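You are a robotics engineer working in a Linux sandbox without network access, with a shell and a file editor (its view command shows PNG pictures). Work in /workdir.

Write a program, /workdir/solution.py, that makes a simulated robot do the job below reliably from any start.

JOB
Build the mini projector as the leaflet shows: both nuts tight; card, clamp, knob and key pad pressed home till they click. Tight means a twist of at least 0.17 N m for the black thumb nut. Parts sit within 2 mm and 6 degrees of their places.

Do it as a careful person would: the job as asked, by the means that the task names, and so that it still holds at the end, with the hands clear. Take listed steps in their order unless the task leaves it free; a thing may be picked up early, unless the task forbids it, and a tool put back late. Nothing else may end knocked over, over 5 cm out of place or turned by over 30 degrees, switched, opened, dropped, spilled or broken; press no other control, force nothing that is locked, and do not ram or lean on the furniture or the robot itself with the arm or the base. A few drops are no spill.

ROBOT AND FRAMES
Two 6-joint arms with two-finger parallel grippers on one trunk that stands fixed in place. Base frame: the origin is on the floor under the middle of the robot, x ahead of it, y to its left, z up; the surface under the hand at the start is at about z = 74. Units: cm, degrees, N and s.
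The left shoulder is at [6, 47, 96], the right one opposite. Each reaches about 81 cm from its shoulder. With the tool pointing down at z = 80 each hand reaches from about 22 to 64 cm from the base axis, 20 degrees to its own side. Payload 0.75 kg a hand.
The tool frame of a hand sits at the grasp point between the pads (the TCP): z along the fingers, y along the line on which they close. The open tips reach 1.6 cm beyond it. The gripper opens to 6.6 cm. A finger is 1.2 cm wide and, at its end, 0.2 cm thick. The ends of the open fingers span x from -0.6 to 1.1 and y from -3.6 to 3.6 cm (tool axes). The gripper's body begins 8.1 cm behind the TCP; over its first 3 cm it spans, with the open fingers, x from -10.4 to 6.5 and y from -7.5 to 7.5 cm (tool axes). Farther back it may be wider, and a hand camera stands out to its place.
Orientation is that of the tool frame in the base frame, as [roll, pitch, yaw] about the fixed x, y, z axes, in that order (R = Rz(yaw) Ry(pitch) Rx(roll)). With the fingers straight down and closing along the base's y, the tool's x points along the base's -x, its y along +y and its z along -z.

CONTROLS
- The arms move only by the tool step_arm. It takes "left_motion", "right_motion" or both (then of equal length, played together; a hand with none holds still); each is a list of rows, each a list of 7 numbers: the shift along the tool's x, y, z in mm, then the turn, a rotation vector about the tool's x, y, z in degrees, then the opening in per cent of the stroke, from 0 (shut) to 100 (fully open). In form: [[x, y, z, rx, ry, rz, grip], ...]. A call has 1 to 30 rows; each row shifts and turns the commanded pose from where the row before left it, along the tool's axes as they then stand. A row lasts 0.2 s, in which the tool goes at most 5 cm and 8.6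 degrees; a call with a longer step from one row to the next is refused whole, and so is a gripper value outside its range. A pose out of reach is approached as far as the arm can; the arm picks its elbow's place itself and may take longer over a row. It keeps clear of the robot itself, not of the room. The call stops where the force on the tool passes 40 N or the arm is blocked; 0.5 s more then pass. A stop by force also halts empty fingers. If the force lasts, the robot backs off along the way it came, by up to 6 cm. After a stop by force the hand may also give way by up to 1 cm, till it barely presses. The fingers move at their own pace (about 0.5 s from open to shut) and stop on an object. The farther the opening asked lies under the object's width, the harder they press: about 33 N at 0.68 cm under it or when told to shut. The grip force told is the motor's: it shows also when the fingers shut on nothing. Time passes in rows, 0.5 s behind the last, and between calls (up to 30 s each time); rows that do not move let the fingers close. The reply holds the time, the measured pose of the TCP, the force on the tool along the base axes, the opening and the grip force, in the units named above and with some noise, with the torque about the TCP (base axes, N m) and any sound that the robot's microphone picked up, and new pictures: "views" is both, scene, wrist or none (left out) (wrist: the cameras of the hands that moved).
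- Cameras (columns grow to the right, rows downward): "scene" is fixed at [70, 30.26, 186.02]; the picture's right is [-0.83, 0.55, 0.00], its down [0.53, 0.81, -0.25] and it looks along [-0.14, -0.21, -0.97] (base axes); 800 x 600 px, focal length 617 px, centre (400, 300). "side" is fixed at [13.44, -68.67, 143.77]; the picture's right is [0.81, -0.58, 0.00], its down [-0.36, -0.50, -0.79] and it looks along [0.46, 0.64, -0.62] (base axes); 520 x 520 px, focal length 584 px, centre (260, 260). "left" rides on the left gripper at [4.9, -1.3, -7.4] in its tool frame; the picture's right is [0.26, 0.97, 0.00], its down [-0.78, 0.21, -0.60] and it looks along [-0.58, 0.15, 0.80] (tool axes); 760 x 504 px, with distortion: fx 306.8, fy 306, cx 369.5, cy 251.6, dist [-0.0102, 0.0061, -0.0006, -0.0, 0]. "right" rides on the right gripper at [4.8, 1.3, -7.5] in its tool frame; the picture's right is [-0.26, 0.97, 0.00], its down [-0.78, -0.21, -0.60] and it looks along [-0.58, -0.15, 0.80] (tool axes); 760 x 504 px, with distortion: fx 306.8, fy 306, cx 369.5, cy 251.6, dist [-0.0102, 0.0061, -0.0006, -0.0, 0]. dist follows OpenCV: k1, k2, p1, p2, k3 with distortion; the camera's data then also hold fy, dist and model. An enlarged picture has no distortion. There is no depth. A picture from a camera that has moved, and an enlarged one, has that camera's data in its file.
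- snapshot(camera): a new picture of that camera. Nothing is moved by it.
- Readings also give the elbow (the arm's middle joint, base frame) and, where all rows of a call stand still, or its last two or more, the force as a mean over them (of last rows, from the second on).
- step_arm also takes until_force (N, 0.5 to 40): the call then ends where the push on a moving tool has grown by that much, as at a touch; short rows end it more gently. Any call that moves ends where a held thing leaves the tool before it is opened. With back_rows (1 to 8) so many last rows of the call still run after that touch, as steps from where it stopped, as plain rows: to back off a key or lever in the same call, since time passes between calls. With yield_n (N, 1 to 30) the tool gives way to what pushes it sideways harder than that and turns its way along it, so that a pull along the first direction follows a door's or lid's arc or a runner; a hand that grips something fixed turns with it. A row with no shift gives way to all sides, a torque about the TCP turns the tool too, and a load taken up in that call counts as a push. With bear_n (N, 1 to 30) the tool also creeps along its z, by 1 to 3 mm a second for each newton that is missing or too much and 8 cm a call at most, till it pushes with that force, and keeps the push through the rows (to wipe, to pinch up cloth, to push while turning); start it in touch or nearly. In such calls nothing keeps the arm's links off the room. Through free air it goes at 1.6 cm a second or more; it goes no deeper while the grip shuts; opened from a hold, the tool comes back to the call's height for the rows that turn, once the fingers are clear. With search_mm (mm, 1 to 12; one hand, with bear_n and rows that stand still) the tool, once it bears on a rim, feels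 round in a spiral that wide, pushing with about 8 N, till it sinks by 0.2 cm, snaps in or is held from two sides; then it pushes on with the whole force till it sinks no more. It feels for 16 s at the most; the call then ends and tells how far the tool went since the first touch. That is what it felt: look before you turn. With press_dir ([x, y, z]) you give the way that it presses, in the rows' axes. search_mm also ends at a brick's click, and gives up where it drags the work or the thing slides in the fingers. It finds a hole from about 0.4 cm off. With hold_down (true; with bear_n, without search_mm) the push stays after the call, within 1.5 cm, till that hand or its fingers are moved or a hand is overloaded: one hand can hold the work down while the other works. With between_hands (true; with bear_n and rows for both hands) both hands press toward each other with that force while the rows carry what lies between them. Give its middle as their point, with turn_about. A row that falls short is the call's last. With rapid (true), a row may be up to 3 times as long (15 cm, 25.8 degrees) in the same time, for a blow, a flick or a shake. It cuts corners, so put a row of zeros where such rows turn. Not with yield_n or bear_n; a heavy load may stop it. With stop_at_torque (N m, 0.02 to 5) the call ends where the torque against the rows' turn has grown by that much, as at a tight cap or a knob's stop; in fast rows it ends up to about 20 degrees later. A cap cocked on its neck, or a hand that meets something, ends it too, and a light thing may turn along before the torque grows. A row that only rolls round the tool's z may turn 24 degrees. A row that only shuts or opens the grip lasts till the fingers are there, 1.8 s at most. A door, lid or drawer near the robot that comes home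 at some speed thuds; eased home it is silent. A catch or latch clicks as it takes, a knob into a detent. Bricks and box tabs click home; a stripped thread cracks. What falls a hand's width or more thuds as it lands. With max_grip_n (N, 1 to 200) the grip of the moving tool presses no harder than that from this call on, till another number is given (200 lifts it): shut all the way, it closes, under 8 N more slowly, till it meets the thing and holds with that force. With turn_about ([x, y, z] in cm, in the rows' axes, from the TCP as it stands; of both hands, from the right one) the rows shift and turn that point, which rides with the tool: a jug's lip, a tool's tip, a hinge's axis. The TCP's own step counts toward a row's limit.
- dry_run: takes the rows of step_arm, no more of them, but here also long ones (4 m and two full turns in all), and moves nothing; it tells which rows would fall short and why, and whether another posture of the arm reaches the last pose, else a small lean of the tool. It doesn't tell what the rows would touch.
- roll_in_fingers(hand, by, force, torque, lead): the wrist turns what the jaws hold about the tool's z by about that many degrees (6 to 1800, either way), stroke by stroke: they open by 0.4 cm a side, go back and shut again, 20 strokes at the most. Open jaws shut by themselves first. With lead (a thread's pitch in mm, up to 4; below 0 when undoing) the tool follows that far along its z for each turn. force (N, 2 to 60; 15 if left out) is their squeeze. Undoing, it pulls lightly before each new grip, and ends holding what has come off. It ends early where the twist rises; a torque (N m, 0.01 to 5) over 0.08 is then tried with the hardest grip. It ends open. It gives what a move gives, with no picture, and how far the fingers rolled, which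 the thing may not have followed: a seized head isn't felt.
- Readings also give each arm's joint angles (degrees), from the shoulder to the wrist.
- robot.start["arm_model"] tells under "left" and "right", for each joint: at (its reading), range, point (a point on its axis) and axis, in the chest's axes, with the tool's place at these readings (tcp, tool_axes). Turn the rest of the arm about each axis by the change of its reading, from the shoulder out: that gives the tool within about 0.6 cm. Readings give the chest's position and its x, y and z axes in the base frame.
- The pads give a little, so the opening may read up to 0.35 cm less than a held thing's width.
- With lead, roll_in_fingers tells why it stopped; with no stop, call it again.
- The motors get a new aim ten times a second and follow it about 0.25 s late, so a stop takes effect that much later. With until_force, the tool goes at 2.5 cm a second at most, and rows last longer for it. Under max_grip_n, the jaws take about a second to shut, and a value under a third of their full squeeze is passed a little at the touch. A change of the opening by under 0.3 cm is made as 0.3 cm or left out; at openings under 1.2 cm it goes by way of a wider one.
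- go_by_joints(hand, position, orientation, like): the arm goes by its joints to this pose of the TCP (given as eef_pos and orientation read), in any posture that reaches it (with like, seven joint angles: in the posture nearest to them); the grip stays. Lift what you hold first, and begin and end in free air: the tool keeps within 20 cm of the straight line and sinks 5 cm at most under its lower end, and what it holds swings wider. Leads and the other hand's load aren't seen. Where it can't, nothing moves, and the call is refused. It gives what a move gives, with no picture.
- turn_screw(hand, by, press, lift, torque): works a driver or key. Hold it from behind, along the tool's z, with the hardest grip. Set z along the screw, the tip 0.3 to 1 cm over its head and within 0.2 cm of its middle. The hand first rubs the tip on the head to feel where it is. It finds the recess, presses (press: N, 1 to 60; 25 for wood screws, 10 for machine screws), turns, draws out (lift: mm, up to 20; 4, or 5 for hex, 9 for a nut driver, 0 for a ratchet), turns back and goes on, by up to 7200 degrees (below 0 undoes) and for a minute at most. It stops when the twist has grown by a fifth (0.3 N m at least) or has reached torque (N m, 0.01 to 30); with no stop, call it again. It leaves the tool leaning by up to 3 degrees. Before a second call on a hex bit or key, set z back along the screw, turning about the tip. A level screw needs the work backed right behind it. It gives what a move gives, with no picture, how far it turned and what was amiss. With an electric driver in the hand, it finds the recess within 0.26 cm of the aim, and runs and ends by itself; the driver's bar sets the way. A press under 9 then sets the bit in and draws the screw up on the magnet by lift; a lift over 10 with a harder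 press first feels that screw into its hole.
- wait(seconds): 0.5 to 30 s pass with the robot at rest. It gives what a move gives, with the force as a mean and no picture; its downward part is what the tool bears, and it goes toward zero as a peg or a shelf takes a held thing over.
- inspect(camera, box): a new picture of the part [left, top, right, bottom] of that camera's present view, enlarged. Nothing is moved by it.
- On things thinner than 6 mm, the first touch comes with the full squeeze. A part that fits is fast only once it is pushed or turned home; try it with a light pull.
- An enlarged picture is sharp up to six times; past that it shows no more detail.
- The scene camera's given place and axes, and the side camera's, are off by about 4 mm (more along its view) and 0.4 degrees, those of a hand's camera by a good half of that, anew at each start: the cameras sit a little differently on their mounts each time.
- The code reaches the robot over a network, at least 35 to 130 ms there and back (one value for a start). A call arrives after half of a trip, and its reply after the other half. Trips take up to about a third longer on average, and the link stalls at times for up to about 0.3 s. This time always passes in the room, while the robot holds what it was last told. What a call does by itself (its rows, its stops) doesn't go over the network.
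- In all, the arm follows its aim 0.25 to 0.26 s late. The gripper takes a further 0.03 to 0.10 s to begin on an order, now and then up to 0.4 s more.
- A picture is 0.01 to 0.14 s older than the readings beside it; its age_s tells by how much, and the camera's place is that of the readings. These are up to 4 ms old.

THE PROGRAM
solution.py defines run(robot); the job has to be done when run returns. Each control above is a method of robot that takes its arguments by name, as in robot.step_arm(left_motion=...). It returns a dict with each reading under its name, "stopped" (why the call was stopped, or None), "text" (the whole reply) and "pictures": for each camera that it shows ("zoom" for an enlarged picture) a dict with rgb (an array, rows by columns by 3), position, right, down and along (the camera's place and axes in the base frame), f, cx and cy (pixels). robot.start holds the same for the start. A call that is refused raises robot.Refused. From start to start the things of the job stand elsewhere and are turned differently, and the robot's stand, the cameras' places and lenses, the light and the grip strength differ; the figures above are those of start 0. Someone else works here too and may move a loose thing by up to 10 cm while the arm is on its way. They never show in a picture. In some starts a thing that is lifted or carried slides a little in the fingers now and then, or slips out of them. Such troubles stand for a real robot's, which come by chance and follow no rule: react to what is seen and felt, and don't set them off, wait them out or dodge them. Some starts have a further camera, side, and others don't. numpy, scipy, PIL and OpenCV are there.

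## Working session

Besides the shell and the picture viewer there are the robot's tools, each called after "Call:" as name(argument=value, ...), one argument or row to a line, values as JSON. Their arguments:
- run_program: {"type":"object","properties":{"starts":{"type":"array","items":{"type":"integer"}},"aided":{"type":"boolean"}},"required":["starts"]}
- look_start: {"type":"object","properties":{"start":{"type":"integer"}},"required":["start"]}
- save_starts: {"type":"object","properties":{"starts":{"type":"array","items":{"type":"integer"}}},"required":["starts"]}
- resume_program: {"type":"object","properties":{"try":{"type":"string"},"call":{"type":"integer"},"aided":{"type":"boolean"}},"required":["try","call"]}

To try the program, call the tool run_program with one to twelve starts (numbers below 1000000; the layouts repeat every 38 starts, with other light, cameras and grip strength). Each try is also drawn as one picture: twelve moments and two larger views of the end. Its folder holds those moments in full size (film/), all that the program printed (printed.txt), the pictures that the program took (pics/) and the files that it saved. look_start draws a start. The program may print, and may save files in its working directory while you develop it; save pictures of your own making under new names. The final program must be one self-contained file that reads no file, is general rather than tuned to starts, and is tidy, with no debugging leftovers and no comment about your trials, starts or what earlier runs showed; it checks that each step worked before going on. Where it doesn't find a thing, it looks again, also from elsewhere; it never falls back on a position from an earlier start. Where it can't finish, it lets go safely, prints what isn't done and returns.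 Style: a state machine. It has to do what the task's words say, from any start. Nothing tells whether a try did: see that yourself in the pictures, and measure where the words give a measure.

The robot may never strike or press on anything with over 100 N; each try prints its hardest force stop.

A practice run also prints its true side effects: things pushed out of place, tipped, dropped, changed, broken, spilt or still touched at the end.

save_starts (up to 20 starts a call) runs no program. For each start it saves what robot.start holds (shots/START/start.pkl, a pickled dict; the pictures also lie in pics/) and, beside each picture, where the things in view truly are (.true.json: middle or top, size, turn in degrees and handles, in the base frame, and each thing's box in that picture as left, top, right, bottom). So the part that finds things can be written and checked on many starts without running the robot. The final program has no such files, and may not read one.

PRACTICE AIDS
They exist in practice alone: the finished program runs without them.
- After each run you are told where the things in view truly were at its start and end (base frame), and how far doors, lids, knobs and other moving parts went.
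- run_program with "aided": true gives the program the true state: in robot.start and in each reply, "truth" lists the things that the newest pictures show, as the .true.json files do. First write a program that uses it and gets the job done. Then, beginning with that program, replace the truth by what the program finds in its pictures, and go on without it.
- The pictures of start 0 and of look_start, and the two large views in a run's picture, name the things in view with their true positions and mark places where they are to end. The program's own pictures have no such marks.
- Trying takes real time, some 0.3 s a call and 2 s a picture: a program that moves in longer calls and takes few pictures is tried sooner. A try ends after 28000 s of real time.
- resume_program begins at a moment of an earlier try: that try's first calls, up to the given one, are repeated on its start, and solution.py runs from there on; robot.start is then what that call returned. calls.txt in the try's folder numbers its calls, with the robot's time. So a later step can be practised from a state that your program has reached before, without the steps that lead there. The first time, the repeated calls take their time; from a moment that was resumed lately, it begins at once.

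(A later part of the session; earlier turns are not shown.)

Call:
run_program(
  starts=[113,114,115,116,117,118,119,120,121,122,123,124],
)

```text
start 113: the program ran to its end; ended at 1277 s after 750 calls; force stops 0; side effects: none; picture: runs/045_start113/film.png
truly, at the start (base frame, cm): projector chassis middle [28.7, 11.0, 77.5], turned 84.0 degrees; finned lamp block middle [26.4, 52.1, 76.2], turned -115.0 degrees; reflector funnel middle [48.8, 1.9, 76.2], turned 176.0 degrees; grooved lens plate middle [43.3, 42.1, 76.8], turned -75.0 degrees; orange heat filter middle [45.3, 34.4, 76.8], turned -75.0 degrees; blue picture panel middle [42.2, 46.0, 76.8], turned -75.0 degrees; grooved lens plate middle [46.3, 30.5, 76.8], turned -75.0 degrees; green framed mirror middle [44.3, 38.2, 76.8], turned -75.0 degrees; cooling fan middle [41.8, 19.7, 76.0], turned 16.0 degrees; green main board middle [49.1, 13.8, 75.0], turned -134.0 degrees; speaker middle [24.5, 38.1, 75.1], turned 33.0 degrees; projector lens middle [25.5, -9.7, 75.8], turned 130.0 degrees; white projector cover middle [49.8, -18.0, 77.4], turned -107.0 degrees; red driver card middle [24.3, 27.5, 75.8], turned -75.0 degrees; yellow lens clamp middle [25.3, -22.4, 74.6], turned -28.0 degrees; black thumb nut middle [42.7, 8.0, 74.6], turned 84.0 degrees
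truly, at the end (base frame, cm): projector chassis middle [32.1, 5.1, 77.5], turned -161.0 degrees; finned lamp block middle [40.1, 5.2, 77.0], turned -161.0 degrees; reflector funnel middle [37.3, 4.3, 77.0], turned -161.0 degrees; grooved lens plate middle [35.1, 3.6, 77.0], turned -161.0 degrees; orange heat filter middle [33.8, 3.1, 77.0], turned -161.0 degrees; blue picture panel middle [32.5, 2.7, 77.0], turned -161.0 degrees; grooved lens plate middle [31.1, 2.2, 77.0], turned -161.0 degrees; green framed mirror middle [27.3, 1.0, 77.0], turned -116.0 degrees; cooling fan middle [37.3, 10.3, 76.8], turned -161.0 degrees; green main board middle [33.7, 9.3, 76.3], turned -161.0 degrees; speaker middle [29.7, 8.0, 75.9], turned -161.0 degrees; projector lens middle [25.1, 7.6, 77.4], turned -162.0 degrees; white projector cover middle [32.1, 5.1, 79.0], turned -161.0 degrees; red driver card middle [34.4, 8.4, 76.8], turned 18.0 degrees; yellow lens clamp middle [25.9, 5.2, 77.2], turned -162.0 degrees; black thumb nut middle [38.4, 12.5, 80.6], turned 40.0 degrees
approach: the lens is not where it was
insert: the nut has turned in the fingers
screw: the nut is not tight yet
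the projector is built

start 114: the program ran to its end; ended at 1306 s after 763 calls; force stops 0; side effects: none; picture: runs/045_start114/film.png
truly, at the start (base frame, cm): projector chassis middle [43.1, 10.3, 77.5], turned -88.0 degrees; finned lamp block middle [39.1, 45.8, 76.2], turned 37.0 degrees; reflector funnel middle [41.0, 38.9, 76.2], turned 87.0 degrees; grooved lens plate middle [53.0, 46.0, 76.8], turned -90.0 degrees; orange heat filter middle [53.0, 38.0, 76.8], turned -90.0 degrees; blue picture panel middle [53.0, 50.0, 76.8], turned -90.0 degrees; grooved lens plate middle [53.0, 34.0, 76.8], turned -90.0 degrees; green framed mirror middle [53.0, 42.0, 76.8], turned -90.0 degrees; cooling fan middle [68.6, 35.2, 76.0], turned -115.0 degrees; green main board middle [56.5, 22.0, 75.0], turned -63.0 degrees; speaker middle [61.6, 50.3, 75.1], turned 159.0 degrees; projector lens middle [31.6, -11.0, 75.8], turned -60.0 degrees; white projector cover middle [65.0, -24.5, 77.4], turned 35.0 degrees; red driver card middle [28.4, 28.3, 75.8], turned -84.0 degrees; yellow lens clamp middle [38.2, -22.7, 74.6], turned 59.0 degrees; black thumb nut middle [27.4, -19.7, 74.6], turned 54.0 degrees
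truly, at the end (base frame, cm): projector chassis middle [35.1, 10.3, 77.5], turned -87.0 degrees; finned lamp block middle [37.1, 18.0, 77.0], turned -87.0 degrees; reflector funnel middle [37.3, 15.1, 77.0], turned -87.0 degrees; grooved lens plate middle [37.4, 12.8, 77.0], turned -87.0 degrees; orange heat filter middle [37.4, 11.3, 77.0], turned -87.0 degrees; blue picture panel middle [37.5, 10.0, 77.0], turned -87.0 degrees; grooved lens plate middle [37.6, 8.6, 77.0], turned -87.0 degrees; green framed mirror middle [37.8, 4.6, 77.0], turned -42.0 degrees; cooling fan middle [31.5, 16.7, 76.8], turned 93.0 degrees; green main board middle [31.4, 13.0, 76.3], turned -87.0 degrees; speaker middle [31.6, 8.8, 75.9], turned -87.0 degrees; projector lens middle [30.7, 4.3, 77.4], turned -88.0 degrees; white projector cover middle [35.1, 10.2, 79.0], turned -87.0 degrees; red driver card middle [32.5, 13.5, 76.8], turned 92.0 degrees; yellow lens clamp middle [33.3, 4.4, 77.2], turned 93.0 degrees; black thumb nut middle [29.7, 18.4, 80.6], turned 32.0 degrees
approach: the lens is not where it was
the projector is built

start 115: the program ran to its end; ended at 1331 s after 816 calls; force stops 0; side effects: none; picture: runs/045_start115/film.png
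truly, at the start (base frame, cm): projector chassis middle [31.9, 19.1, 77.5], turned -86.0 degrees; finned lamp block middle [59.6, 47.9, 76.2], turned 2.0 degrees; reflector funnel middle [32.0, 58.2, 76.2], turned 31.0 degrees; grooved lens plate middle [40.5, 52.4, 76.8], turned -85.0 degrees; orange heat filter middle [41.2, 44.4, 76.8], turned -85.0 degrees; blue picture panel middle [40.2, 56.4, 76.8], turned -85.0 degrees; grooved lens plate middle [41.5, 40.4, 76.8], turned -85.0 degrees; green framed mirror middle [40.9, 48.4, 76.8], turned -85.0 degrees; cooling fan middle [47.4, 19.0, 76.0], turned -84.0 degrees; green main board middle [52.0, 6.2, 75.0], turned -17.0 degrees; speaker middle [47.7, 29.9, 75.1], turned -27.0 degrees; projector lens middle [21.8, 0.9, 75.8], turned 134.0 degrees; white projector cover middle [49.2, -12.0, 77.4], turned 93.0 degrees; red driver card middle [31.5, 40.7, 75.8], turned -101.0 degrees; yellow lens clamp middle [21.0, 16.7, 74.6], turned 89.0 degrees; black thumb nut middle [20.1, 8.7, 74.6], turned -101.0 degrees
truly, at the end (base frame, cm): projector chassis middle [31.7, 19.3, 77.5], turned -84.0 degrees; finned lamp block middle [33.3, 27.1, 77.0], turned -84.0 degrees; reflector funnel middle [33.6, 24.2, 77.0], turned -84.0 degrees; grooved lens plate middle [33.8, 21.9, 77.0], turned -84.0 degrees; orange heat filter middle [33.9, 20.5, 77.0], turned -84.0 degrees; blue picture panel middle [34.1, 19.1, 77.0], turned -84.0 degrees; grooved lens plate middle [34.3, 17.7, 77.0], turned -84.0 degrees; green framed mirror middle [34.6, 13.7, 77.0], turned -39.0 degrees; cooling fan middle [28.5, 23.6, 77.7], turned 96.0 degrees; green main board middle [27.9, 21.7, 76.4], turned -85.0 degrees; speaker middle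 [28.3, 17.6, 75.9], turned -84.0 degrees; projector lens middle [27.6, 13.1, 77.4], turned -85.0 degrees; white projector cover middle [31.7, 19.2, 79.1], turned -84.0 degrees; red driver card middle [29.0, 21.9, 77.1], turned 96.0 degrees; yellow lens clamp middle [30.2, 13.3, 77.2], turned -84.0 degrees; black thumb nut middle [25.9, 27.2, 80.6], turned -134.0 degrees
the projector is built

start 116: the program ran to its end; ended at 1321 s after 782 calls; force stops 0; side effects: none; picture: runs/045_start116/film.png
truly, at the start (base frame, cm): projector chassis middle [44.9, 6.0, 77.5], turned -93.0 degrees; finned lamp block middle [69.1, 46.1, 76.2], turned 95.0 degrees; reflector funnel middle [30.2, 8.5, 76.2], turned -177.0 degrees; grooved lens plate middle [50.6, 41.3, 76.8], turned -95.0 degrees; orange heat filter middle [49.9, 33.3, 76.8], turned -95.0 degrees; blue picture panel middle [50.9, 45.3, 76.8], turned -95.0 degrees; grooved lens plate middle [49.5, 29.3, 76.8], turned -95.0 degrees; green framed mirror middle [50.2, 37.3, 76.8], turned -95.0 degrees; cooling fan middle [32.6, 2.5, 76.0], turned -59.0 degrees; green main board middle [32.8, 46.9, 75.0], turned -56.0 degrees; speaker middle [38.4, 31.7, 75.1], turned 70.0 degrees; projector lens middle [61.5, 13.3, 75.8], turned 78.0 degrees; white projector cover middle [56.8, -33.1, 77.4], turned -20.0 degrees; red driver card middle [35.1, 24.4, 75.8], turned -87.0 degrees; yellow lens clamp middle [56.6, -3.7, 74.6], turned -93.0 degrees; black thumb nut middle [32.6, -3.2, 74.6], turned -151.0 degrees
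truly, at the end (base frame, cm): projector chassis middle [33.3, 10.3, 77.5], turned -89.0 degrees; finned lamp block middle [35.7, 18.0, 77.0], turned -89.0 degrees; reflector funnel middle [35.7, 15.0, 77.0], turned -89.0 degrees; grooved lens plate middle [35.7, 12.7, 77.0], turned -89.0 degrees; orange heat filter middle [35.7, 11.3, 77.0], turned -89.0 degrees; blue picture panel middle [35.7, 9.9, 77.0], turned -89.0 degrees; grooved lens plate middle [35.7, 8.5, 77.0], turned -89.0 degrees; green framed mirror middle [35.8, 4.5, 77.0], turned -44.0 degrees; cooling fan middle [29.9, 16.9, 76.8], turned 90.0 degrees; green main board middle [29.8, 13.2, 76.3], turned -90.0 degrees; speaker middle [29.9, 9.0, 75.9], turned -89.0 degrees; projector lens middle [28.7, 4.4, 77.4], turned -89.0 degrees; white projector cover middle [33.4, 10.3, 79.0], turned -89.0 degrees; red driver card middle [30.9, 13.6, 76.8], turned 90.0 degrees; yellow lens clamp middle [31.3, 4.5, 77.2], turned 90.0 degrees; black thumb nut middle [38.4, 2.1, 80.6], turned 131.0 degrees
grasp: the knob has moved
approach: the knob is not where it was
the projector is built

start 117: the program ran to its end; ended at 1254 s after 747 calls; force stops 0; side effects: none; picture: runs/045_start117/film.png
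truly, at the start (base frame, cm): projector chassis middle [40.0, 13.0, 77.5], turned -90.0 degrees; finned lamp block middle [30.2, 39.0, 76.2], turned 110.0 degrees; reflector funnel middle [51.9, 22.8, 76.2], turned -88.0 degrees; grooved lens plate middle [47.2, 46.4, 76.8], turned -90.0 degrees; orange heat filter middle [47.1, 38.4, 76.8], turned -90.0 degrees; blue picture panel middle [47.2, 50.4, 76.8], turned -90.0 degrees; grooved lens plate middle [47.1, 34.4, 76.8], turned -90.0 degrees; green framed mirror middle [47.1, 42.4, 76.8], turned -90.0 degrees; cooling fan middle [55.9, 45.1, 76.0], turned -89.0 degrees; green main board middle [31.3, 30.4, 75.0], turned 98.0 degrees; speaker middle [28.3, 18.0, 75.1], turned -9.0 degrees; projector lens middle [52.9, 12.0, 75.8], turned -76.0 degrees; white projector cover middle [47.3, -21.4, 77.4], turned 151.0 degrees; red driver card middle [24.7, 30.6, 75.8], turned -110.0 degrees; yellow lens clamp middle [25.0, 9.2, 74.6], turned -76.0 degrees; black thumb nut middle [50.9, -2.2, 74.6], turned -64.0 degrees
truly, at the end (base frame, cm): projector chassis middle [39.2, 13.2, 77.5], turned -90.0 degrees; finned lamp block middle [41.5, 20.9, 77.0], turned -89.0 degrees; reflector funnel middle [41.6, 17.9, 77.0], turned -89.0 degrees; grooved lens plate middle [41.6, 15.6, 77.0], turned -90.0 degrees; orange heat filter middle [41.6, 14.2, 77.0], turned -90.0 degrees; blue picture panel middle [41.6, 12.8, 77.0], turned -90.0 degrees; grooved lens plate middle [41.6, 11.4, 77.0], turned -90.0 degrees; green framed mirror middle [41.6, 7.4, 77.0], turned -45.0 degrees; cooling fan middle [35.9, 19.8, 76.8], turned 90.0 degrees; green main board middle [35.7, 16.1, 76.3], turned -89.0 degrees; speaker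 middle [35.8, 11.9, 75.9], turned 90.0 degrees; projector lens middle [34.5, 7.4, 77.4], turned -90.0 degrees; white projector cover middle [39.2, 13.1, 79.0], turned -90.0 degrees; red driver card middle [36.8, 16.5, 76.8], turned -90.0 degrees; yellow lens clamp middle [37.2, 7.4, 77.2], turned 90.0 degrees; black thumb nut middle [34.2, 21.5, 80.6], turned -15.0 degrees
insert: the lens has turned in the fingers
grasp: the keypad has moved
approach: the keypad is not where it was
the projector is built

start 118: the program ran to its end; ended at 1182 s after 719 calls; force stops 0; side effects: none; picture: runs/045_start118/film.png
truly, at the start (base frame, cm): projector chassis middle [48.7, 4.2, 77.5], turned -162.0 degrees; finned lamp block middle [47.2, 17.6, 76.2], turned -145.0 degrees; reflector funnel middle [37.8, 34.7, 76.2], turned -50.0 degrees; grooved lens plate middle [46.2, 40.3, 76.8], turned -88.0 degrees; orange heat filter middle [46.5, 32.3, 76.8], turned -88.0 degrees; blue picture panel middle [46.1, 44.3, 76.8], turned -88.0 degrees; grooved lens plate middle [46.6, 28.3, 76.8], turned -88.0 degrees; green framed mirror middle [46.4, 36.3, 76.8], turned -88.0 degrees; cooling fan middle [31.6, 43.6, 76.0], turned 172.0 degrees; green main board middle [62.6, 26.6, 75.0], turned -178.0 degrees; speaker middle [40.6, 17.1, 75.1], turned -171.0 degrees; projector lens middle [30.6, -14.3, 75.9], turned -143.0 degrees; white projector cover middle [51.5, -29.4, 77.4], turned 167.0 degrees; red driver card middle [32.1, 26.9, 75.8], turned -69.0 degrees; yellow lens clamp middle [49.4, -11.4, 74.6], turned 72.0 degrees; black thumb nut middle [60.1, -16.3, 74.6], turned -21.0 degrees
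truly, at the end (base frame, cm): projector chassis middle [32.8, 3.6, 77.5], turned -161.0 degrees; finned lamp block middle [40.8, 3.9, 77.0], turned -161.0 degrees; reflector funnel middle [38.0, 2.9, 77.0], turned -161.0 degrees; grooved lens plate middle [35.8, 2.2, 77.0], turned -161.0 degrees; orange heat filter middle [34.5, 1.7, 77.0], turned -161.0 degrees; blue picture panel middle [33.2, 1.2, 77.0], turned -161.0 degrees; grooved lens plate middle [31.8, 0.7, 77.0], turned -161.0 degrees; green framed mirror middle [28.0, -0.5, 77.0], turned -116.0 degrees; cooling fan middle [37.9, 8.9, 76.8], turned 19.0 degrees; green main board middle [34.3, 7.9, 76.3], turned -161.0 degrees; speaker middle [30.4, 6.5, 75.9], turned 19.0 degrees; projector lens middle [25.7, 6.2, 77.4], turned -161.0 degrees; white projector cover middle [32.8, 3.7, 79.0], turned -161.0 degrees; yellow lens clamp middle [26.6, 3.7, 77.2], turned -161.0 degrees; black thumb nut middle [39.1, 11.1, 80.6], turned 55.0 degrees; black thumb nut middle [26.5, -3.8, 80.6], turned -170.0 degrees
grasp: the board has moved
approach: the board is not where it was
approach: the fan has been moved
the projector is built

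start 119: the program ran to its end; ended at 1145 s after 681 calls; force stops 0; side effects: none; picture: runs/045_start119/film.png
truly, at the start (base frame, cm): projector chassis middle [44.6, 11.3, 77.5], turned 85.0 degrees; finned lamp block middle [39.8, 28.6, 76.2], turned 104.0 degrees; reflector funnel middle [52.8, 53.0, 76.2], turned 70.0 degrees; grooved lens plate middle [48.0, 41.0, 76.8], turned -90.0 degrees; orange heat filter middle [48.0, 33.0, 76.8], turned -90.0 degrees; blue picture panel middle [48.0, 45.0, 76.8], turned -90.0 degrees; grooved lens plate middle [48.0, 29.0, 76.8], turned -90.0 degrees; green framed mirror middle [48.0, 37.0, 76.8], turned -90.0 degrees; cooling fan middle [54.2, -6.8, 76.0], turned -43.0 degrees; green main board middle [56.8, 21.4, 75.0], turned 75.0 degrees; speaker middle [40.0, 50.5, 75.1], turned 68.0 degrees; projector lens middle [29.5, 6.8, 75.8], turned -100.0 degrees; white projector cover middle [54.4, -30.3, 77.4], turned 87.0 degrees; red driver card middle [23.6, 25.0, 75.8], turned -121.0 degrees; yellow lens clamp middle [58.2, -14.2, 74.6], turned 67.0 degrees; black thumb nut middle [57.5, -0.2, 74.6], turned 139.0 degrees
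truly, at the end (base frame, cm): projector chassis middle [33.1, 1.6, 77.5], turned 5.0 degrees; finned lamp block middle [25.3, 3.3, 77.0], turned 5.0 degrees; reflector funnel middle [28.2, 3.6, 77.0], turned 5.0 degrees; grooved lens plate middle [30.5, 3.8, 77.0], turned 5.0 degrees; orange heat filter middle [31.9, 3.9, 77.0], turned 5.0 degrees; blue picture panel middle [33.3, 4.1, 77.0], turned 5.0 degrees; grooved lens plate middle [34.7, 4.2, 77.0], turned 5.0 degrees; green framed mirror middle [38.7, 4.5, 77.0], turned 50.0 degrees; cooling fan middle [26.8, -2.3, 76.8], turned -175.0 degrees; green main board middle [30.6, -2.1, 76.3], turned 5.0 degrees; speaker middle [34.7, -1.7, 75.9], turned -175.0 degrees; projector lens middle [39.3, -2.5, 77.4], turned 5.0 degrees; white projector cover middle [33.1, 1.5, 79.0], turned 5.0 degrees; red driver card middle [30.1, -1.1, 76.8], turned 4.0 degrees; yellow lens clamp middle [39.1, 0.0, 77.2], turned -174.0 degrees; black thumb nut middle [40.9, 7.3, 80.6], turned 32.0 degrees
the projector is built

start 120: the program ran to its end; ended at 1268 s after 757 calls; force stops 0; side effects: none; picture: runs/045_start120/film.png
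truly, at the start (base frame, cm): projector chassis middle [51.4, 0.2, 77.5], turned -89.0 degrees; finned lamp block middle [50.8, 30.3, 76.2], turned -99.0 degrees; reflector funnel middle [33.8, 33.9, 76.2], turned -128.0 degrees; grooved lens plate middle [64.0, 34.3, 76.8], turned -89.0 degrees; orange heat filter middle [64.1, 26.3, 76.8], turned -89.0 degrees; blue picture panel middle [63.9, 38.3, 76.8], turned -89.0 degrees; grooved lens plate middle [64.2, 22.3, 76.8], turned -89.0 degrees; green framed mirror middle [64.0, 30.3, 76.8], turned -89.0 degrees; cooling fan middle [42.7, 25.5, 76.0], turned -96.0 degrees; green main board middle [33.2, 6.5, 75.0], turned 106.0 degrees; speaker middle [44.7, 48.4, 75.1], turned -114.0 degrees; projector lens middle [63.7, 3.3, 75.8], turned 1.0 degrees; white projector cover middle [62.3, -27.1, 77.4], turned -74.0 degrees; red driver card middle [33.6, 21.1, 75.8], turned -107.0 degrees; yellow lens clamp middle [38.3, -4.6, 74.6], turned -143.0 degrees; black thumb nut middle [60.3, -13.3, 74.6], turned 89.0 degrees
truly, at the end (base frame, cm): projector chassis middle [36.5, 3.9, 77.5], turned -96.0 degrees; finned lamp block middle [39.6, 11.3, 77.0], turned -96.0 degrees; reflector funnel middle [39.3, 8.3, 77.0], turned -96.0 degrees; grooved lens plate middle [39.1, 6.0, 77.0], turned -95.0 degrees; orange heat filter middle [39.0, 4.6, 77.0], turned -96.0 degrees; blue picture panel middle [38.9, 3.2, 77.0], turned -96.0 degrees; grooved lens plate middle [38.7, 1.8, 77.0], turned -95.0 degrees; green framed mirror middle [38.3, -2.1, 77.0], turned 129.0 degrees; cooling fan middle [33.9, 10.8, 76.8], turned 85.0 degrees; green main board middle [33.3, 7.1, 76.3], turned -96.0 degrees; speaker middle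 [32.9, 2.9, 75.9], turned 84.0 degrees; projector lens middle [31.2, -1.5, 77.4], turned -95.0 degrees; white projector cover middle [36.5, 3.8, 79.0], turned -96.0 degrees; red driver card middle [34.4, 7.4, 76.8], turned 83.0 degrees; yellow lens clamp middle [33.8, -1.7, 77.2], turned 85.0 degrees; black thumb nut middle [32.3, 12.7, 80.6], turned -173.0 degrees
grasp: the cover has moved
approach: the cover is not where it was
the projector is built

start 121: the program ran to its end; ended at 1175 s after 728 calls; force stops 1, the hardest at 43 N; side effects: none; picture: runs/045_start121/film.png
truly, at the start (base frame, cm): projector chassis middle [53.7, 12.5, 77.5], turned -1.0 degrees; finned lamp block middle [35.7, 15.5, 76.2], turned 61.0 degrees; reflector funnel middle [39.2, 40.7, 76.2], turned -81.0 degrees; grooved lens plate middle [61.5, 39.4, 76.8], turned -106.0 degrees; orange heat filter middle [59.3, 31.8, 76.8], turned -106.0 degrees; blue picture panel middle [62.7, 43.3, 76.8], turned -106.0 degrees; grooved lens plate middle [58.1, 27.9, 76.8], turned -106.0 degrees; green framed mirror middle [60.4, 35.6, 76.8], turned -106.0 degrees; cooling fan middle [46.6, 57.1, 76.0], turned -99.0 degrees; green main board middle [69.6, 11.9, 75.0], turned 61.0 degrees; speaker middle [39.9, 51.6, 75.1], turned -67.0 degrees; projector lens middle [48.2, -21.5, 75.8], turned -141.0 degrees; white projector cover middle [65.1, -32.2, 77.4], turned 163.0 degrees; red driver card middle [46.1, 28.9, 75.8], turned -89.0 degrees; yellow lens clamp middle [61.9, -1.2, 74.6], turned -121.0 degrees; black thumb nut middle [55.7, 2.1, 74.6], turned 111.0 degrees
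truly, at the end (base frame, cm): projector chassis middle [36.0, 4.0, 77.5], turned -93.0 degrees; finned lamp block middle [38.8, 11.5, 77.0], turned -93.0 degrees; reflector funnel middle [38.7, 8.6, 77.0], turned -93.0 degrees; grooved lens plate middle [38.3, 2.0, 77.0], turned 87.0 degrees; orange heat filter middle [38.4, 4.9, 77.0], turned -93.0 degrees; blue picture panel middle [38.4, 3.5, 77.0], turned 87.0 degrees; grooved lens plate middle [38.5, 6.2, 77.0], turned 87.0 degrees; green framed mirror middle [38.1, -1.9, 77.0], turned 132.0 degrees; cooling fan middle [33.1, 10.8, 76.8], turned 87.0 degrees; green main board middle [32.7, 7.1, 76.3], turned -93.0 degrees; speaker middle [32.5, 2.9, 75.9], turned 87.0 degrees; projector lens middle [31.1, -1.6, 77.4], turned -93.0 degrees; white projector cover middle [35.9, 4.0, 79.0], turned -93.0 degrees; red driver card middle [33.8, 7.4, 76.8], turned 87.0 degrees; yellow lens clamp middle [33.6, -1.7, 77.2], turned 87.0 degrees; black thumb nut middle [31.5, 12.6, 80.6], turned -27.0 degrees
the projector is built

start 122: the program ran to its end; ended at 1106 s after 694 calls; force stops 0; side effects: none; picture: runs/045_start122/film.png
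truly, at the start (base frame, cm): projector chassis middle [47.0, 2.7, 77.5], turned -54.0 degrees; finned lamp block middle [30.9, 50.7, 76.2], turned -28.0 degrees; reflector funnel middle [57.6, 48.9, 76.2], turned 82.0 degrees; grooved lens plate middle [48.6, 34.3, 76.8], turned -66.0 degrees; orange heat filter middle [51.7, 27.0, 76.8], turned -66.0 degrees; blue picture panel middle [47.0, 38.0, 76.8], turned -66.0 degrees; grooved lens plate middle [53.3, 23.3, 76.8], turned -66.0 degrees; green framed mirror middle [50.2, 30.7, 76.8], turned -66.0 degrees; cooling fan middle [35.4, 39.8, 76.0], turned -106.0 degrees; green main board middle [26.1, 5.0, 75.0], turned -17.0 degrees; speaker middle [36.5, 46.2, 75.1], turned 108.0 degrees; projector lens middle [59.3, -14.7, 75.8], turned -175.0 degrees; white projector cover middle [52.6, -27.8, 77.4], turned 167.0 degrees; red driver card middle [24.8, 13.9, 75.8], turned -111.0 degrees; yellow lens clamp middle [36.4, -29.4, 74.6], turned -21.0 degrees; black thumb nut middle [30.2, -39.6, 74.6], turned -70.0 degrees
truly, at the end (base frame, cm): projector chassis middle [33.9, 4.4, 77.5], turned -108.0 degrees; finned lamp block middle [38.5, 11.1, 77.0], turned -108.0 degrees; reflector funnel middle [37.6, 8.2, 77.0], turned -107.0 degrees; grooved lens plate middle [36.9, 6.0, 77.0], turned -108.0 degrees; orange heat filter middle [36.5, 4.6, 77.0], turned 72.0 degrees; blue picture panel middle [36.1, 3.3, 77.0], turned 72.0 degrees; grooved lens plate middle [35.7, 2.0, 77.0], turned 72.0 degrees; green framed mirror middle [34.4, -1.9, 77.0], turned -63.0 degrees; cooling fan middle [32.7, 11.7, 76.8], turned 73.0 degrees; green main board middle [31.4, 8.3, 76.3], turned -107.0 degrees; speaker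 middle [30.2, 4.3, 75.9], turned 72.0 degrees; projector lens middle [27.7, 0.4, 77.4], turned -108.0 degrees; white projector cover middle [33.9, 4.5, 79.0], turned -108.0 degrees; red driver card middle [32.6, 8.3, 76.8], turned 73.0 degrees; yellow lens clamp middle [30.1, -0.5, 77.2], turned 73.0 degrees; black thumb nut middle [36.2, -5.0, 80.6], turned -122.0 degrees
the projector is built

start 123: the program ran to its end; ended at 1923 s after 1013 calls; force stops 0; side effects: none; picture: runs/045_start123/film.png
truly, at the start (base frame, cm): projector chassis middle [47.2, 16.1, 77.5], turned -1.0 degrees; finned lamp block middle [41.3, 27.4, 76.2], turned 118.0 degrees; reflector funnel middle [62.4, 25.0, 76.2], turned -72.0 degrees; grooved lens plate middle [53.0, 46.0, 76.8], turned -90.0 degrees; orange heat filter middle [53.0, 38.0, 76.8], turned -90.0 degrees; blue picture panel middle [53.0, 50.0, 76.8], turned -90.0 degrees; grooved lens plate middle [53.0, 34.0, 76.8], turned -90.0 degrees; green framed mirror middle [53.0, 42.0, 76.8], turned -90.0 degrees; cooling fan middle [57.7, 2.8, 76.0], turned 156.0 degrees; green main board middle [44.3, 35.0, 75.0], turned -47.0 degrees; speaker middle [30.8, 21.9, 75.1], turned 119.0 degrees; projector lens middle [29.0, -2.4, 75.8], turned 26.0 degrees; white projector cover middle [58.2, -17.7, 77.4], turned -81.0 degrees; red driver card middle [33.0, 35.6, 75.8], turned -61.0 degrees; yellow lens clamp middle [28.6, -14.7, 74.6], turned 128.0 degrees; black thumb nut middle [39.6, -27.3, 74.6], turned -75.0 degrees
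truly, at the end (base frame, cm): projector chassis middle [36.8, 7.3, 77.5], turned -134.0 degrees; finned lamp block middle [43.8, 11.1, 77.0], turned -135.0 degrees; reflector funnel middle [41.8, 9.0, 77.0], turned -134.0 degrees; grooved lens plate middle [40.2, 7.3, 77.0], turned -134.0 degrees; orange heat filter middle [39.2, 6.3, 77.0], turned -134.0 degrees; blue picture panel middle [38.2, 5.3, 77.0], turned -134.0 degrees; grooved lens plate middle [37.2, 4.3, 77.0], turned 46.0 degrees; green framed mirror middle [34.5, 1.5, 77.0], turned -89.0 degrees; cooling fan middle [39.0, 14.3, 76.8], turned 46.0 degrees; green main board middle [36.3, 11.8, 76.3], turned -134.0 degrees; speaker middle [33.4, 8.8, 75.9], turned 46.0 degrees; projector lens middle [29.4, 6.4, 77.4], turned -135.0 degrees; white projector cover middle [36.8, 7.2, 79.0], turned -134.0 degrees; red driver card middle [37.3, 11.3, 76.8], turned 46.0 degrees; black thumb nut middle [39.0, 16.8, 80.6], turned -128.0 degrees; black thumb nut middle [34.6, -2.2, 80.6], turned 22.0 degrees
lift: the left arm stopped in row 8 (left hand): the held thing left the tool; the commanded pose is now the measured one
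set_down: the right arm stopped in row 7 (right hand): the held thing left the tool; the commanded pose is now the measured one
grasp: the fingers did not close on the funnel
grasp: the fingers did not close on the funnel
grasp: the fingers do not get down to the funnel
choose: no way to take the funnel
examine: the funnel is not where it was
insert: the lens has turned in the fingers
insert: the cover does not enter its seat
the projector is built

start 124: the program ran to its end; ended at 1279 s after 718 calls; force stops 0; side effects: none; picture: runs/045_start124/film.png
truly, at the start (base frame, cm): projector chassis middle [37.2, 12.6, 77.5], turned 173.0 degrees; finned lamp block middle [52.5, 45.0, 76.2], turned 154.0 degrees; reflector funnel middle [20.6, 45.9, 76.2], turned -20.0 degrees; grooved lens plate middle [43.0, 41.0, 76.8], turned -90.0 degrees; orange heat filter middle [43.0, 33.0, 76.8], turned -90.0 degrees; blue picture panel middle [43.0, 45.0, 76.8], turned -90.0 degrees; grooved lens plate middle [43.0, 29.0, 76.8], turned -90.0 degrees; green framed mirror middle [43.0, 37.0, 76.8], turned -90.0 degrees; cooling fan middle [33.0, 29.9, 76.0], turned 56.0 degrees; green main board middle [27.8, 46.9, 75.0], turned 45.0 degrees; speaker middle [30.8, 38.8, 75.1], turned -174.0 degrees; projector lens middle [35.3, -18.6, 75.8], turned 74.0 degrees; white projector cover middle [51.9, -22.8, 77.4], turned -67.0 degrees; red driver card middle [22.5, 26.4, 75.8], turned -89.0 degrees; yellow lens clamp middle [19.7, 6.1, 74.6], turned 85.0 degrees; black thumb nut middle [24.2, -27.5, 74.6], turned 5.0 degrees
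truly, at the end (base frame, cm): projector chassis middle [30.9, 3.2, 77.5], turned -162.0 degrees; finned lamp block middle [39.0, 3.3, 77.0], turned -162.0 degrees; reflector funnel middle [36.2, 2.4, 77.0], turned -162.0 degrees; grooved lens plate middle [34.0, 1.7, 77.0], turned -162.0 degrees; orange heat filter middle [32.6, 1.3, 77.0], turned -162.0 degrees; blue picture panel middle [31.3, 0.8, 77.0], turned -162.0 degrees; grooved lens plate middle [29.9, 0.5, 77.0], turned -162.0 degrees; green framed mirror middle [26.1, -0.8, 77.0], turned -117.0 degrees; cooling fan middle [36.3, 8.4, 76.8], turned -162.0 degrees; green main board middle [32.7, 7.5, 76.3], turned -162.0 degrees; speaker middle [28.6, 6.2, 75.9], turned 18.0 degrees; projector lens middle [24.0, 6.0, 77.4], turned -162.0 degrees; white projector cover middle [30.9, 3.2, 79.0], turned -162.0 degrees; red driver card middle [33.4, 6.5, 76.8], turned 18.0 degrees; yellow lens clamp middle [24.8, 3.5, 77.2], turned -162.0 degrees; black thumb nut middle [37.4, 10.6, 80.6], turned -100.0 degrees
the projector is built
```

```bash
cd /workdir; ls runs/045_start115; ls runs/045_start115/pics | wc -l; ls runs/045_start115/pics | head -20; ls runs/045_start115/film; head -c 1500 runs/045_start115/printed.txt; head -20 runs/045_start115/calls.txt | cut -c1-200; ls dev
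```

```text
calls.txt
film
film.png
pics
printed.txt
solution.py
444
000_left.json
000_left.png
000_right.json
000_right.png
000_scene.json
000_scene.png
000_side.json
000_side.png
004_zoom.json
004_zoom.png
005_zoom.json
005_zoom.png
006_zoom.json
006_zoom.png
007_zoom.json
007_zoom.png
008_zoom.json
008_zoom.png
009_zoom.json
009_zoom.png
00_0s.png
01_39s.png
02_91s.png
03_158s.png
04_222s.png
05_321s.png
06_450s.png
07_626s.png
08_817s.png
09_1009s.png
10_1184s.png
11_1331s.png
the projector is built
1 2.8 s go_by_joints
2 6.1 s go_by_joints
3 6.1 s inspect
4 7.0 s inspect
5 8.2 s inspect
6 9.7 s inspect
7 11.0 s inspect
8 11.8 s inspect
9 13.5 s inspect
10 15.4 s inspect
11 16.9 s inspect
12 18.2 s inspect
13 19.9 s inspect
14 21.0 s inspect
15 22.5 s inspect
16 23.8 s inspect
17 25.0 s inspect
18 26.3 s inspect
19 27.7 s inspect
20 29.1 s inspect
__pycache__
ba.py
cal1.py
cal2.py
cal3.py
cal4.py
camfix.py
collect1.py
collect2.py
collect3.py
collect4.py
crops.py
ctl.py
ctl2.py
ctl3.py
ctl4.py
ctl5.py
dbg.py
drops.py
ds.py
e1.py
e_col.py
e_hue.py
e_pref.py
e_show.py
ed.py
exp1.py
exp2.py
fake.py
hl.py
hooks.py
lag.py
lag2.py
ld.py
lg.py
lib.py
m2.py
m3.py
m4.py
m5.py
m_ch2.py
m_chassis.py
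m_finger.py
m_finger2.py
m_parts.py
m_room.py
mkpairs.py
notes.py
raw.py
rep.py
rims.py
seg.py
sh.py
sheet.py
short.py
simple.py
st_in.py
t1.py
t_beside.py
t_cov.py
t_diag.py
t_fall.py
t_fall2.py
t_hunt.py
t_neg.py
t_nov.py
t_plan.py
t_rate.py
t_right.py
t_settle.py
t_stuck.py
t_survey.py
t_turn.py
truth.py
v_hunt.py
v_neg.py
ver.py
vw.py
```

View /workdir/runs/045_start115/film.png

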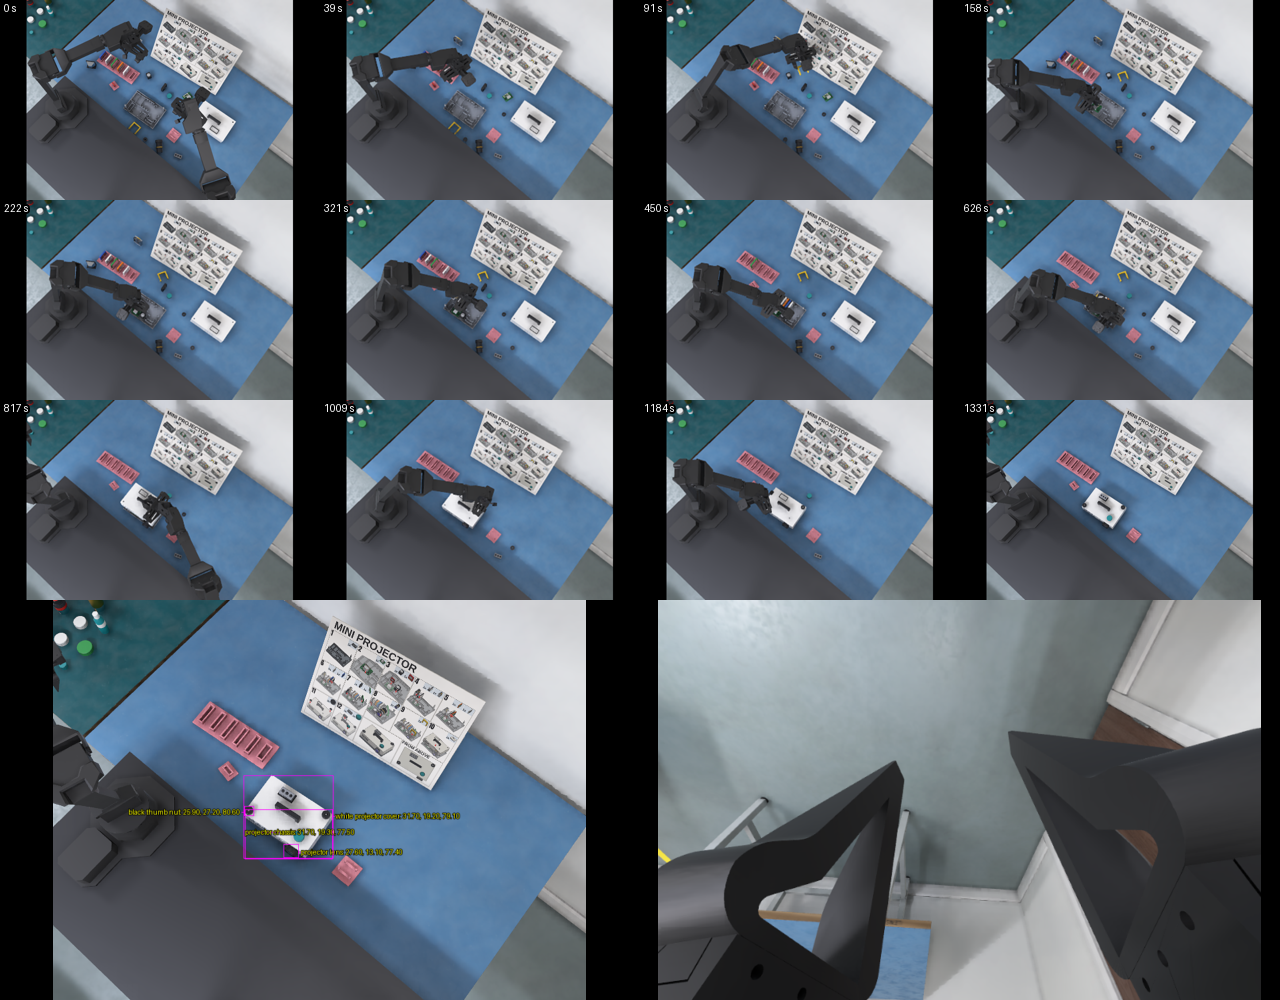

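```bash
cd /workdir; cp -r runs/045_start115/pics data/pics_045_115; cat dev/sheet.py; ls runs/045_start115/pics/*.png | xargs -n1 basename | tr '\n' ' '; cat runs/045_start115/pics/1[0-9][0-9]_left.json | head -30
```

```text
import sys,cv2,numpy as np
ims=[cv2.resize(cv2.imread('/workdir/runs/%s/o%03d.jpg'%(a.split(':')[0],int(n))),(456,302)) for a in sys.argv[1:] for n in a.split(':')[1].split(',')]
while len(ims)%3: ims.append(ims[0]*0)
cv2.imwrite('/tmp/s.png',np.vstack([np.hstack(ims[i:i+3]) for i in range(0,len(ims),3)]))
000_left.png 000_right.png 000_scene.png 000_side.png 004_zoom.png 005_zoom.png 006_zoom.png 007_zoom.png 008_zoom.png 009_zoom.png 011_zoom.png 012_zoom.png 013_zoom.png 015_zoom.png 016_zoom.png 017_zoom.png 018_zoom.png 020_zoom.png 021_zoom.png 022_zoom.png 023_zoom.png 025_zoom.png 026_zoom.png 027_zoom.png 031_zoom.png 034_zoom.png 036_zoom.png 039_zoom.png 042_zoom.png 046_zoom.png 047_zoom.png 048_zoom.png 050_zoom.png 058_zoom.png 059_zoom.png 068_zoom.png 069_zoom.png 071_zoom.png 080_zoom.png 081_zoom.png 091_zoom.png 092_zoom.png 094_zoom.png 103_zoom.png 105_zoom.png 110_zoom.png 115_zoom.png 117_zoom.png 118_zoom.png 121_zoom.png 128_zoom.png 130_zoom.png 135_zoom.png 140_zoom.png 142_zoom.png 143_zoom.png 144_zoom.png 146_zoom.png 154_zoom.png 157_zoom.png 168_zoom.png 169_zoom.png 171_zoom.png 178_zoom.png 180_zoom.png 185_zoom.png 189_zoom.png 192_zoom.png 193_zoom.png 195_zoom.png 201_zoom.png 204_zoom.png 209_zoom.png 213_zoom.png 215_zoom.png 216_zoom.png 218_zoom.png 225_zoom.png 227_zoom.png 232_zoom.png 237_zoom.png 239_zoom.png 240_zoom.png 242_zoom.png 249_zoom.png 251_zoom.png 256_zoom.png 260_zoom.png 262_zoom.png 263_zoom.png 265_zoom.png 272_zoom.png 274_zoom.png 282_zoom.png 286_zoom.png 288_zoom.png 289_zoom.png 291_zoom.png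 298_zoom.png 300_zoom.png 305_zoom.png 309_zoom.png 313_zoom.png 314_zoom.png 316_zoom.png 323_zoom.png 325_zoom.png 333_zoom.png 335_zoom.png 343_zoom.png 345_zoom.png 352_zoom.png 354_zoom.png 363_zoom.png 367_zoom.png 369_zoom.png 370_zoom.png 373_zoom.png 379_zoom.png 381_zoom.png 387_zoom.png 391_zoom.png 394_zoom.png 395_zoom.png 397_zoom.png 404_zoom.png 405_zoom.png 414_zoom.png 415_zoom.png 417_zoom.png 423_zoom.png 425_zoom.png 430_zoom.png 435_zoom.png 437_zoom.png 438_zoom.png 440_zoom.png 447_zoom.png 448_zoom.png 456_zoom.png 457_zoom.png 459_zoom.png 466_zoom.png 467_zoom.png 474_zoom.png 475_zoom.png 478_zoom.png 484_zoom.png 486_zoom.png 491_zoom.png 501_zoom.png 503_zoom.png 505_zoom.png 508_zoom.png 509_zoom.png 510_zoom.png 512_zoom.png 517_zoom.png 521_zoom.png 522_zoom.png 530_zoom.png 531_zoom.png 533_zoom.png 539_zoom.png 541_zoom.png 542_zoom.png 546_zoom.png 553_zoom.png 557_zoom.png 562_zoom.png 563_zoom.png 565_zoom.png 575_zoom.png 577_zoom.png 581_zoom.png 585_zoom.png 592_zoom.png 598_zoom.png 607_zoom.png 613_zoom.png 620_zoom.png 631_zoom.png 641_zoom.png 654_zoom.png 666_zoom.png 681_zoom.png 687_zoom.png 688_zoom.png 690_zoom.png 696_zoom.png 697_zoom.png 709_zoom.png 710_zoom.png 712_zoom.png 718_zoom.png 720_zoom.png 724_zoom.png 728_zoom.png 735_zoom.png 746_zoom.png 757_zoom.png 768_zoom.png 778_zoom.png 789_zoom.png 800_zoom.png 806_zoom.png 807_zoom.png 809_zoom.png 816_zoom.png 817_zoom.png 828_zoom.png 829_zoom.png 831_zoom.png 837_zoom.png 839_zoom.png 844_zoom.png 850_zoom.png 851_zoom.png 853_zoom.png 859_zoom.png 861_zoom.png 867_zoom.png cat: 'runs/045_start115/pics/1[0-9][0-9]_left.json': No such file or directory
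```

```bash
cd /workdir; cat > dev/psheet.py <<'E'
import sys,cv2,numpy as np,glob,os
# psheet.py DIR a-b [cols] [w]
d=sys.argv[1]; d=d if os.path.isdir(d) else '/workdir/runs/%s/pics'%d
cols=int(sys.argv[3]) if len(sys.argv)>3 else 4; w=int(sys.argv[4]) if len(sys.argv)>4 else 380
fs=sorted(glob.glob(d+'/*_zoom.png'),key=lambda f:int(os.path.basename(f).split('_')[0])); n=lambda f:int(os.path.basename(f).split('_')[0])
if '-' in sys.argv[2]:
    a,b=map(int,sys.argv[2].split('-')); fs=[f for f in fs if a<=n(f)<=b]
else: fs=[f for f in fs if str(n(f)) in sys.argv[2].split(',')]
ims=[]
for f in fs:
    im=cv2.resize(cv2.imread(f),(w,w*2//3),interpolation=cv2.INTER_AREA); cv2.putText(im,str(n(f)),(4,18),0,0.6,(0,255,255),2); ims.append(im)
while len(ims)%cols: ims.append(ims[0]*0)
cv2.imwrite('/tmp/s.png',np.vstack([np.hstack(ims[i:i+cols]) for i in range(0,len(ims),cols)]))
E
python dev/psheet.py 045_start115 363-440 5 300
```

```text
(no output)
```

View /tmp/s.png

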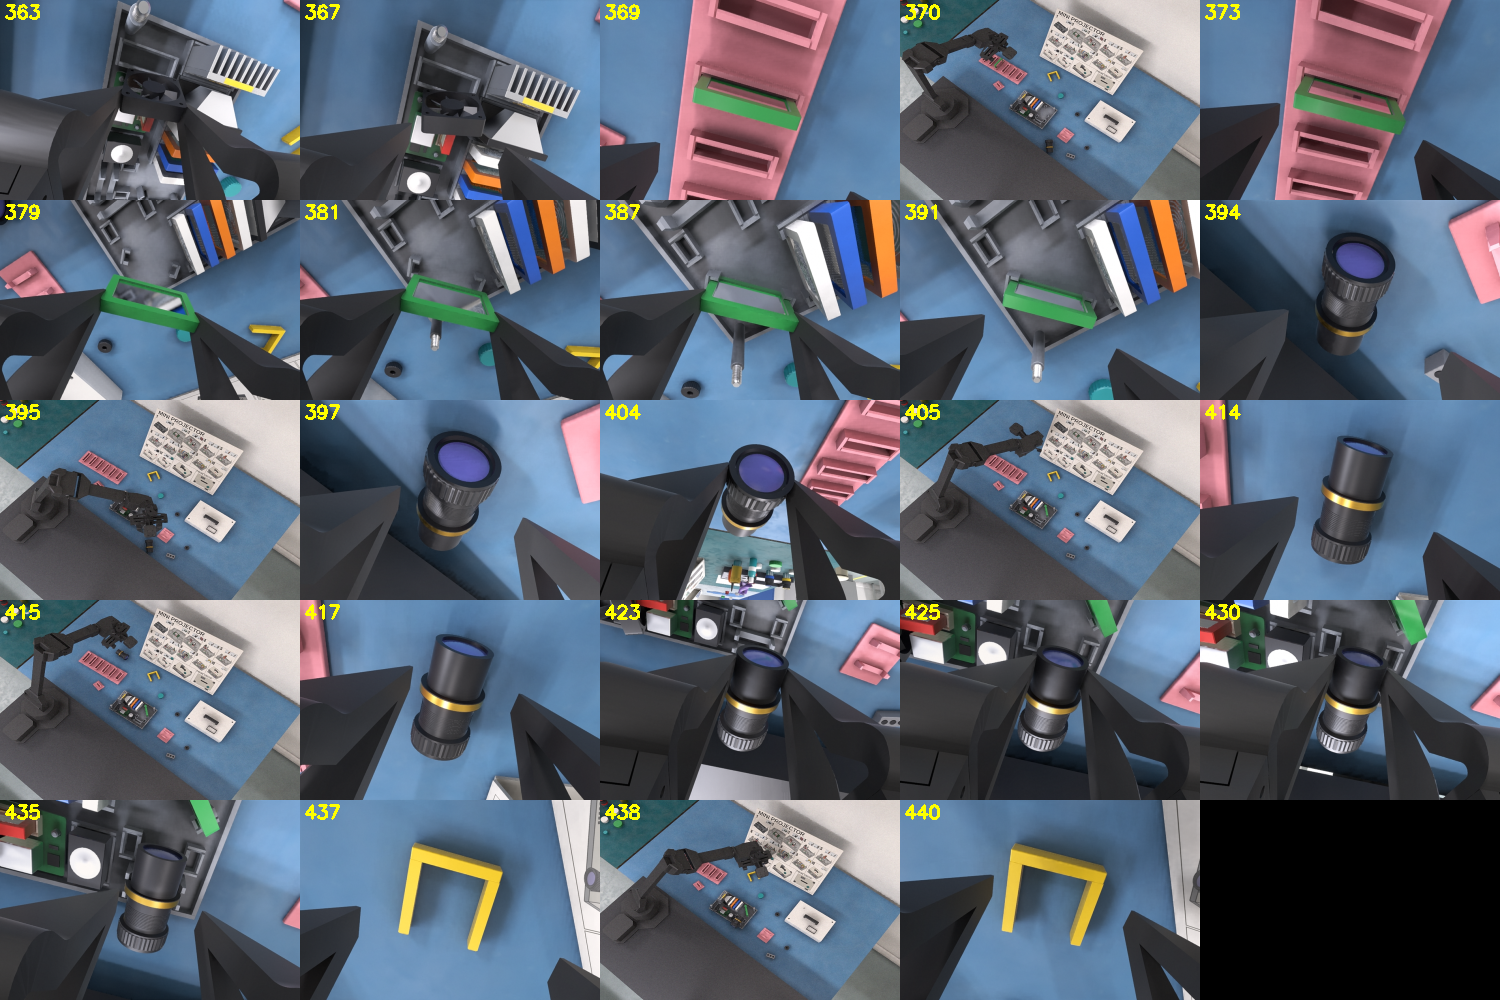

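```bash
cd /workdir; python dev/psheet.py 045_start115 313-367 4 380; sed -n 305,370p runs/045_start115/calls.txt | tr '\n' ';'
```

```text
305 482.3 s step_arm;306 482.4 s inspect;307 483.9 s step_arm;308 484.9 s step_arm;309 486.1 s step_arm;310 489.9 s step_arm;311 493.7 s step_arm;312 497.4 s step_arm;313 497.5 s inspect;314 499.6 s step_arm;315 499.7 s inspect;316 501.1 s step_arm;317 502.0 s step_arm;318 503.2 s step_arm;319 507.0 s step_arm;320 510.8 s step_arm;321 514.6 s step_arm;322 518.5 s step_arm;323 518.6 s inspect;324 519.7 s step_arm;325 521.7 s step_arm;326 523.5 s step_arm;327 523.5 s inspect;328 527.4 s step_arm;329 527.5 s inspect;330 527.9 s inspect;331 529.8 s step_arm;332 529.9 s inspect;333 531.3 s step_arm;334 532.9 s step_arm;335 534.1 s step_arm;336 536.3 s step_arm;337 539.9 s step_arm;338 540.0 s inspect;339 542.4 s step_arm;340 542.4 s inspect;341 543.7 s step_arm;342 544.7 s step_arm;343 545.9 s step_arm;344 549.7 s step_arm;345 553.5 s step_arm;346 553.5 s inspect;347 554.5 s step_arm;348 555.9 s step_arm;349 557.5 s step_arm;350 557.6 s inspect;351 564.1 s step_arm;352 564.2 s inspect;353 564.6 s inspect;354 567.5 s step_arm;355 567.8 s inspect;356 569.4 s step_arm;357 571.2 s step_arm;358 572.4 s step_arm;359 574.9 s step_arm;360 581.9 s step_arm;361 585.5 s step_arm;362 585.6 s inspect;363 585.8 s inspect;364 588.1 s step_arm;365 589.3 s step_arm;366 590.3 s step_arm;367 591.9 s step_arm;368 594.0 s step_arm;369 600.8 s step_arm;370 602.5 s step_arm;
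```

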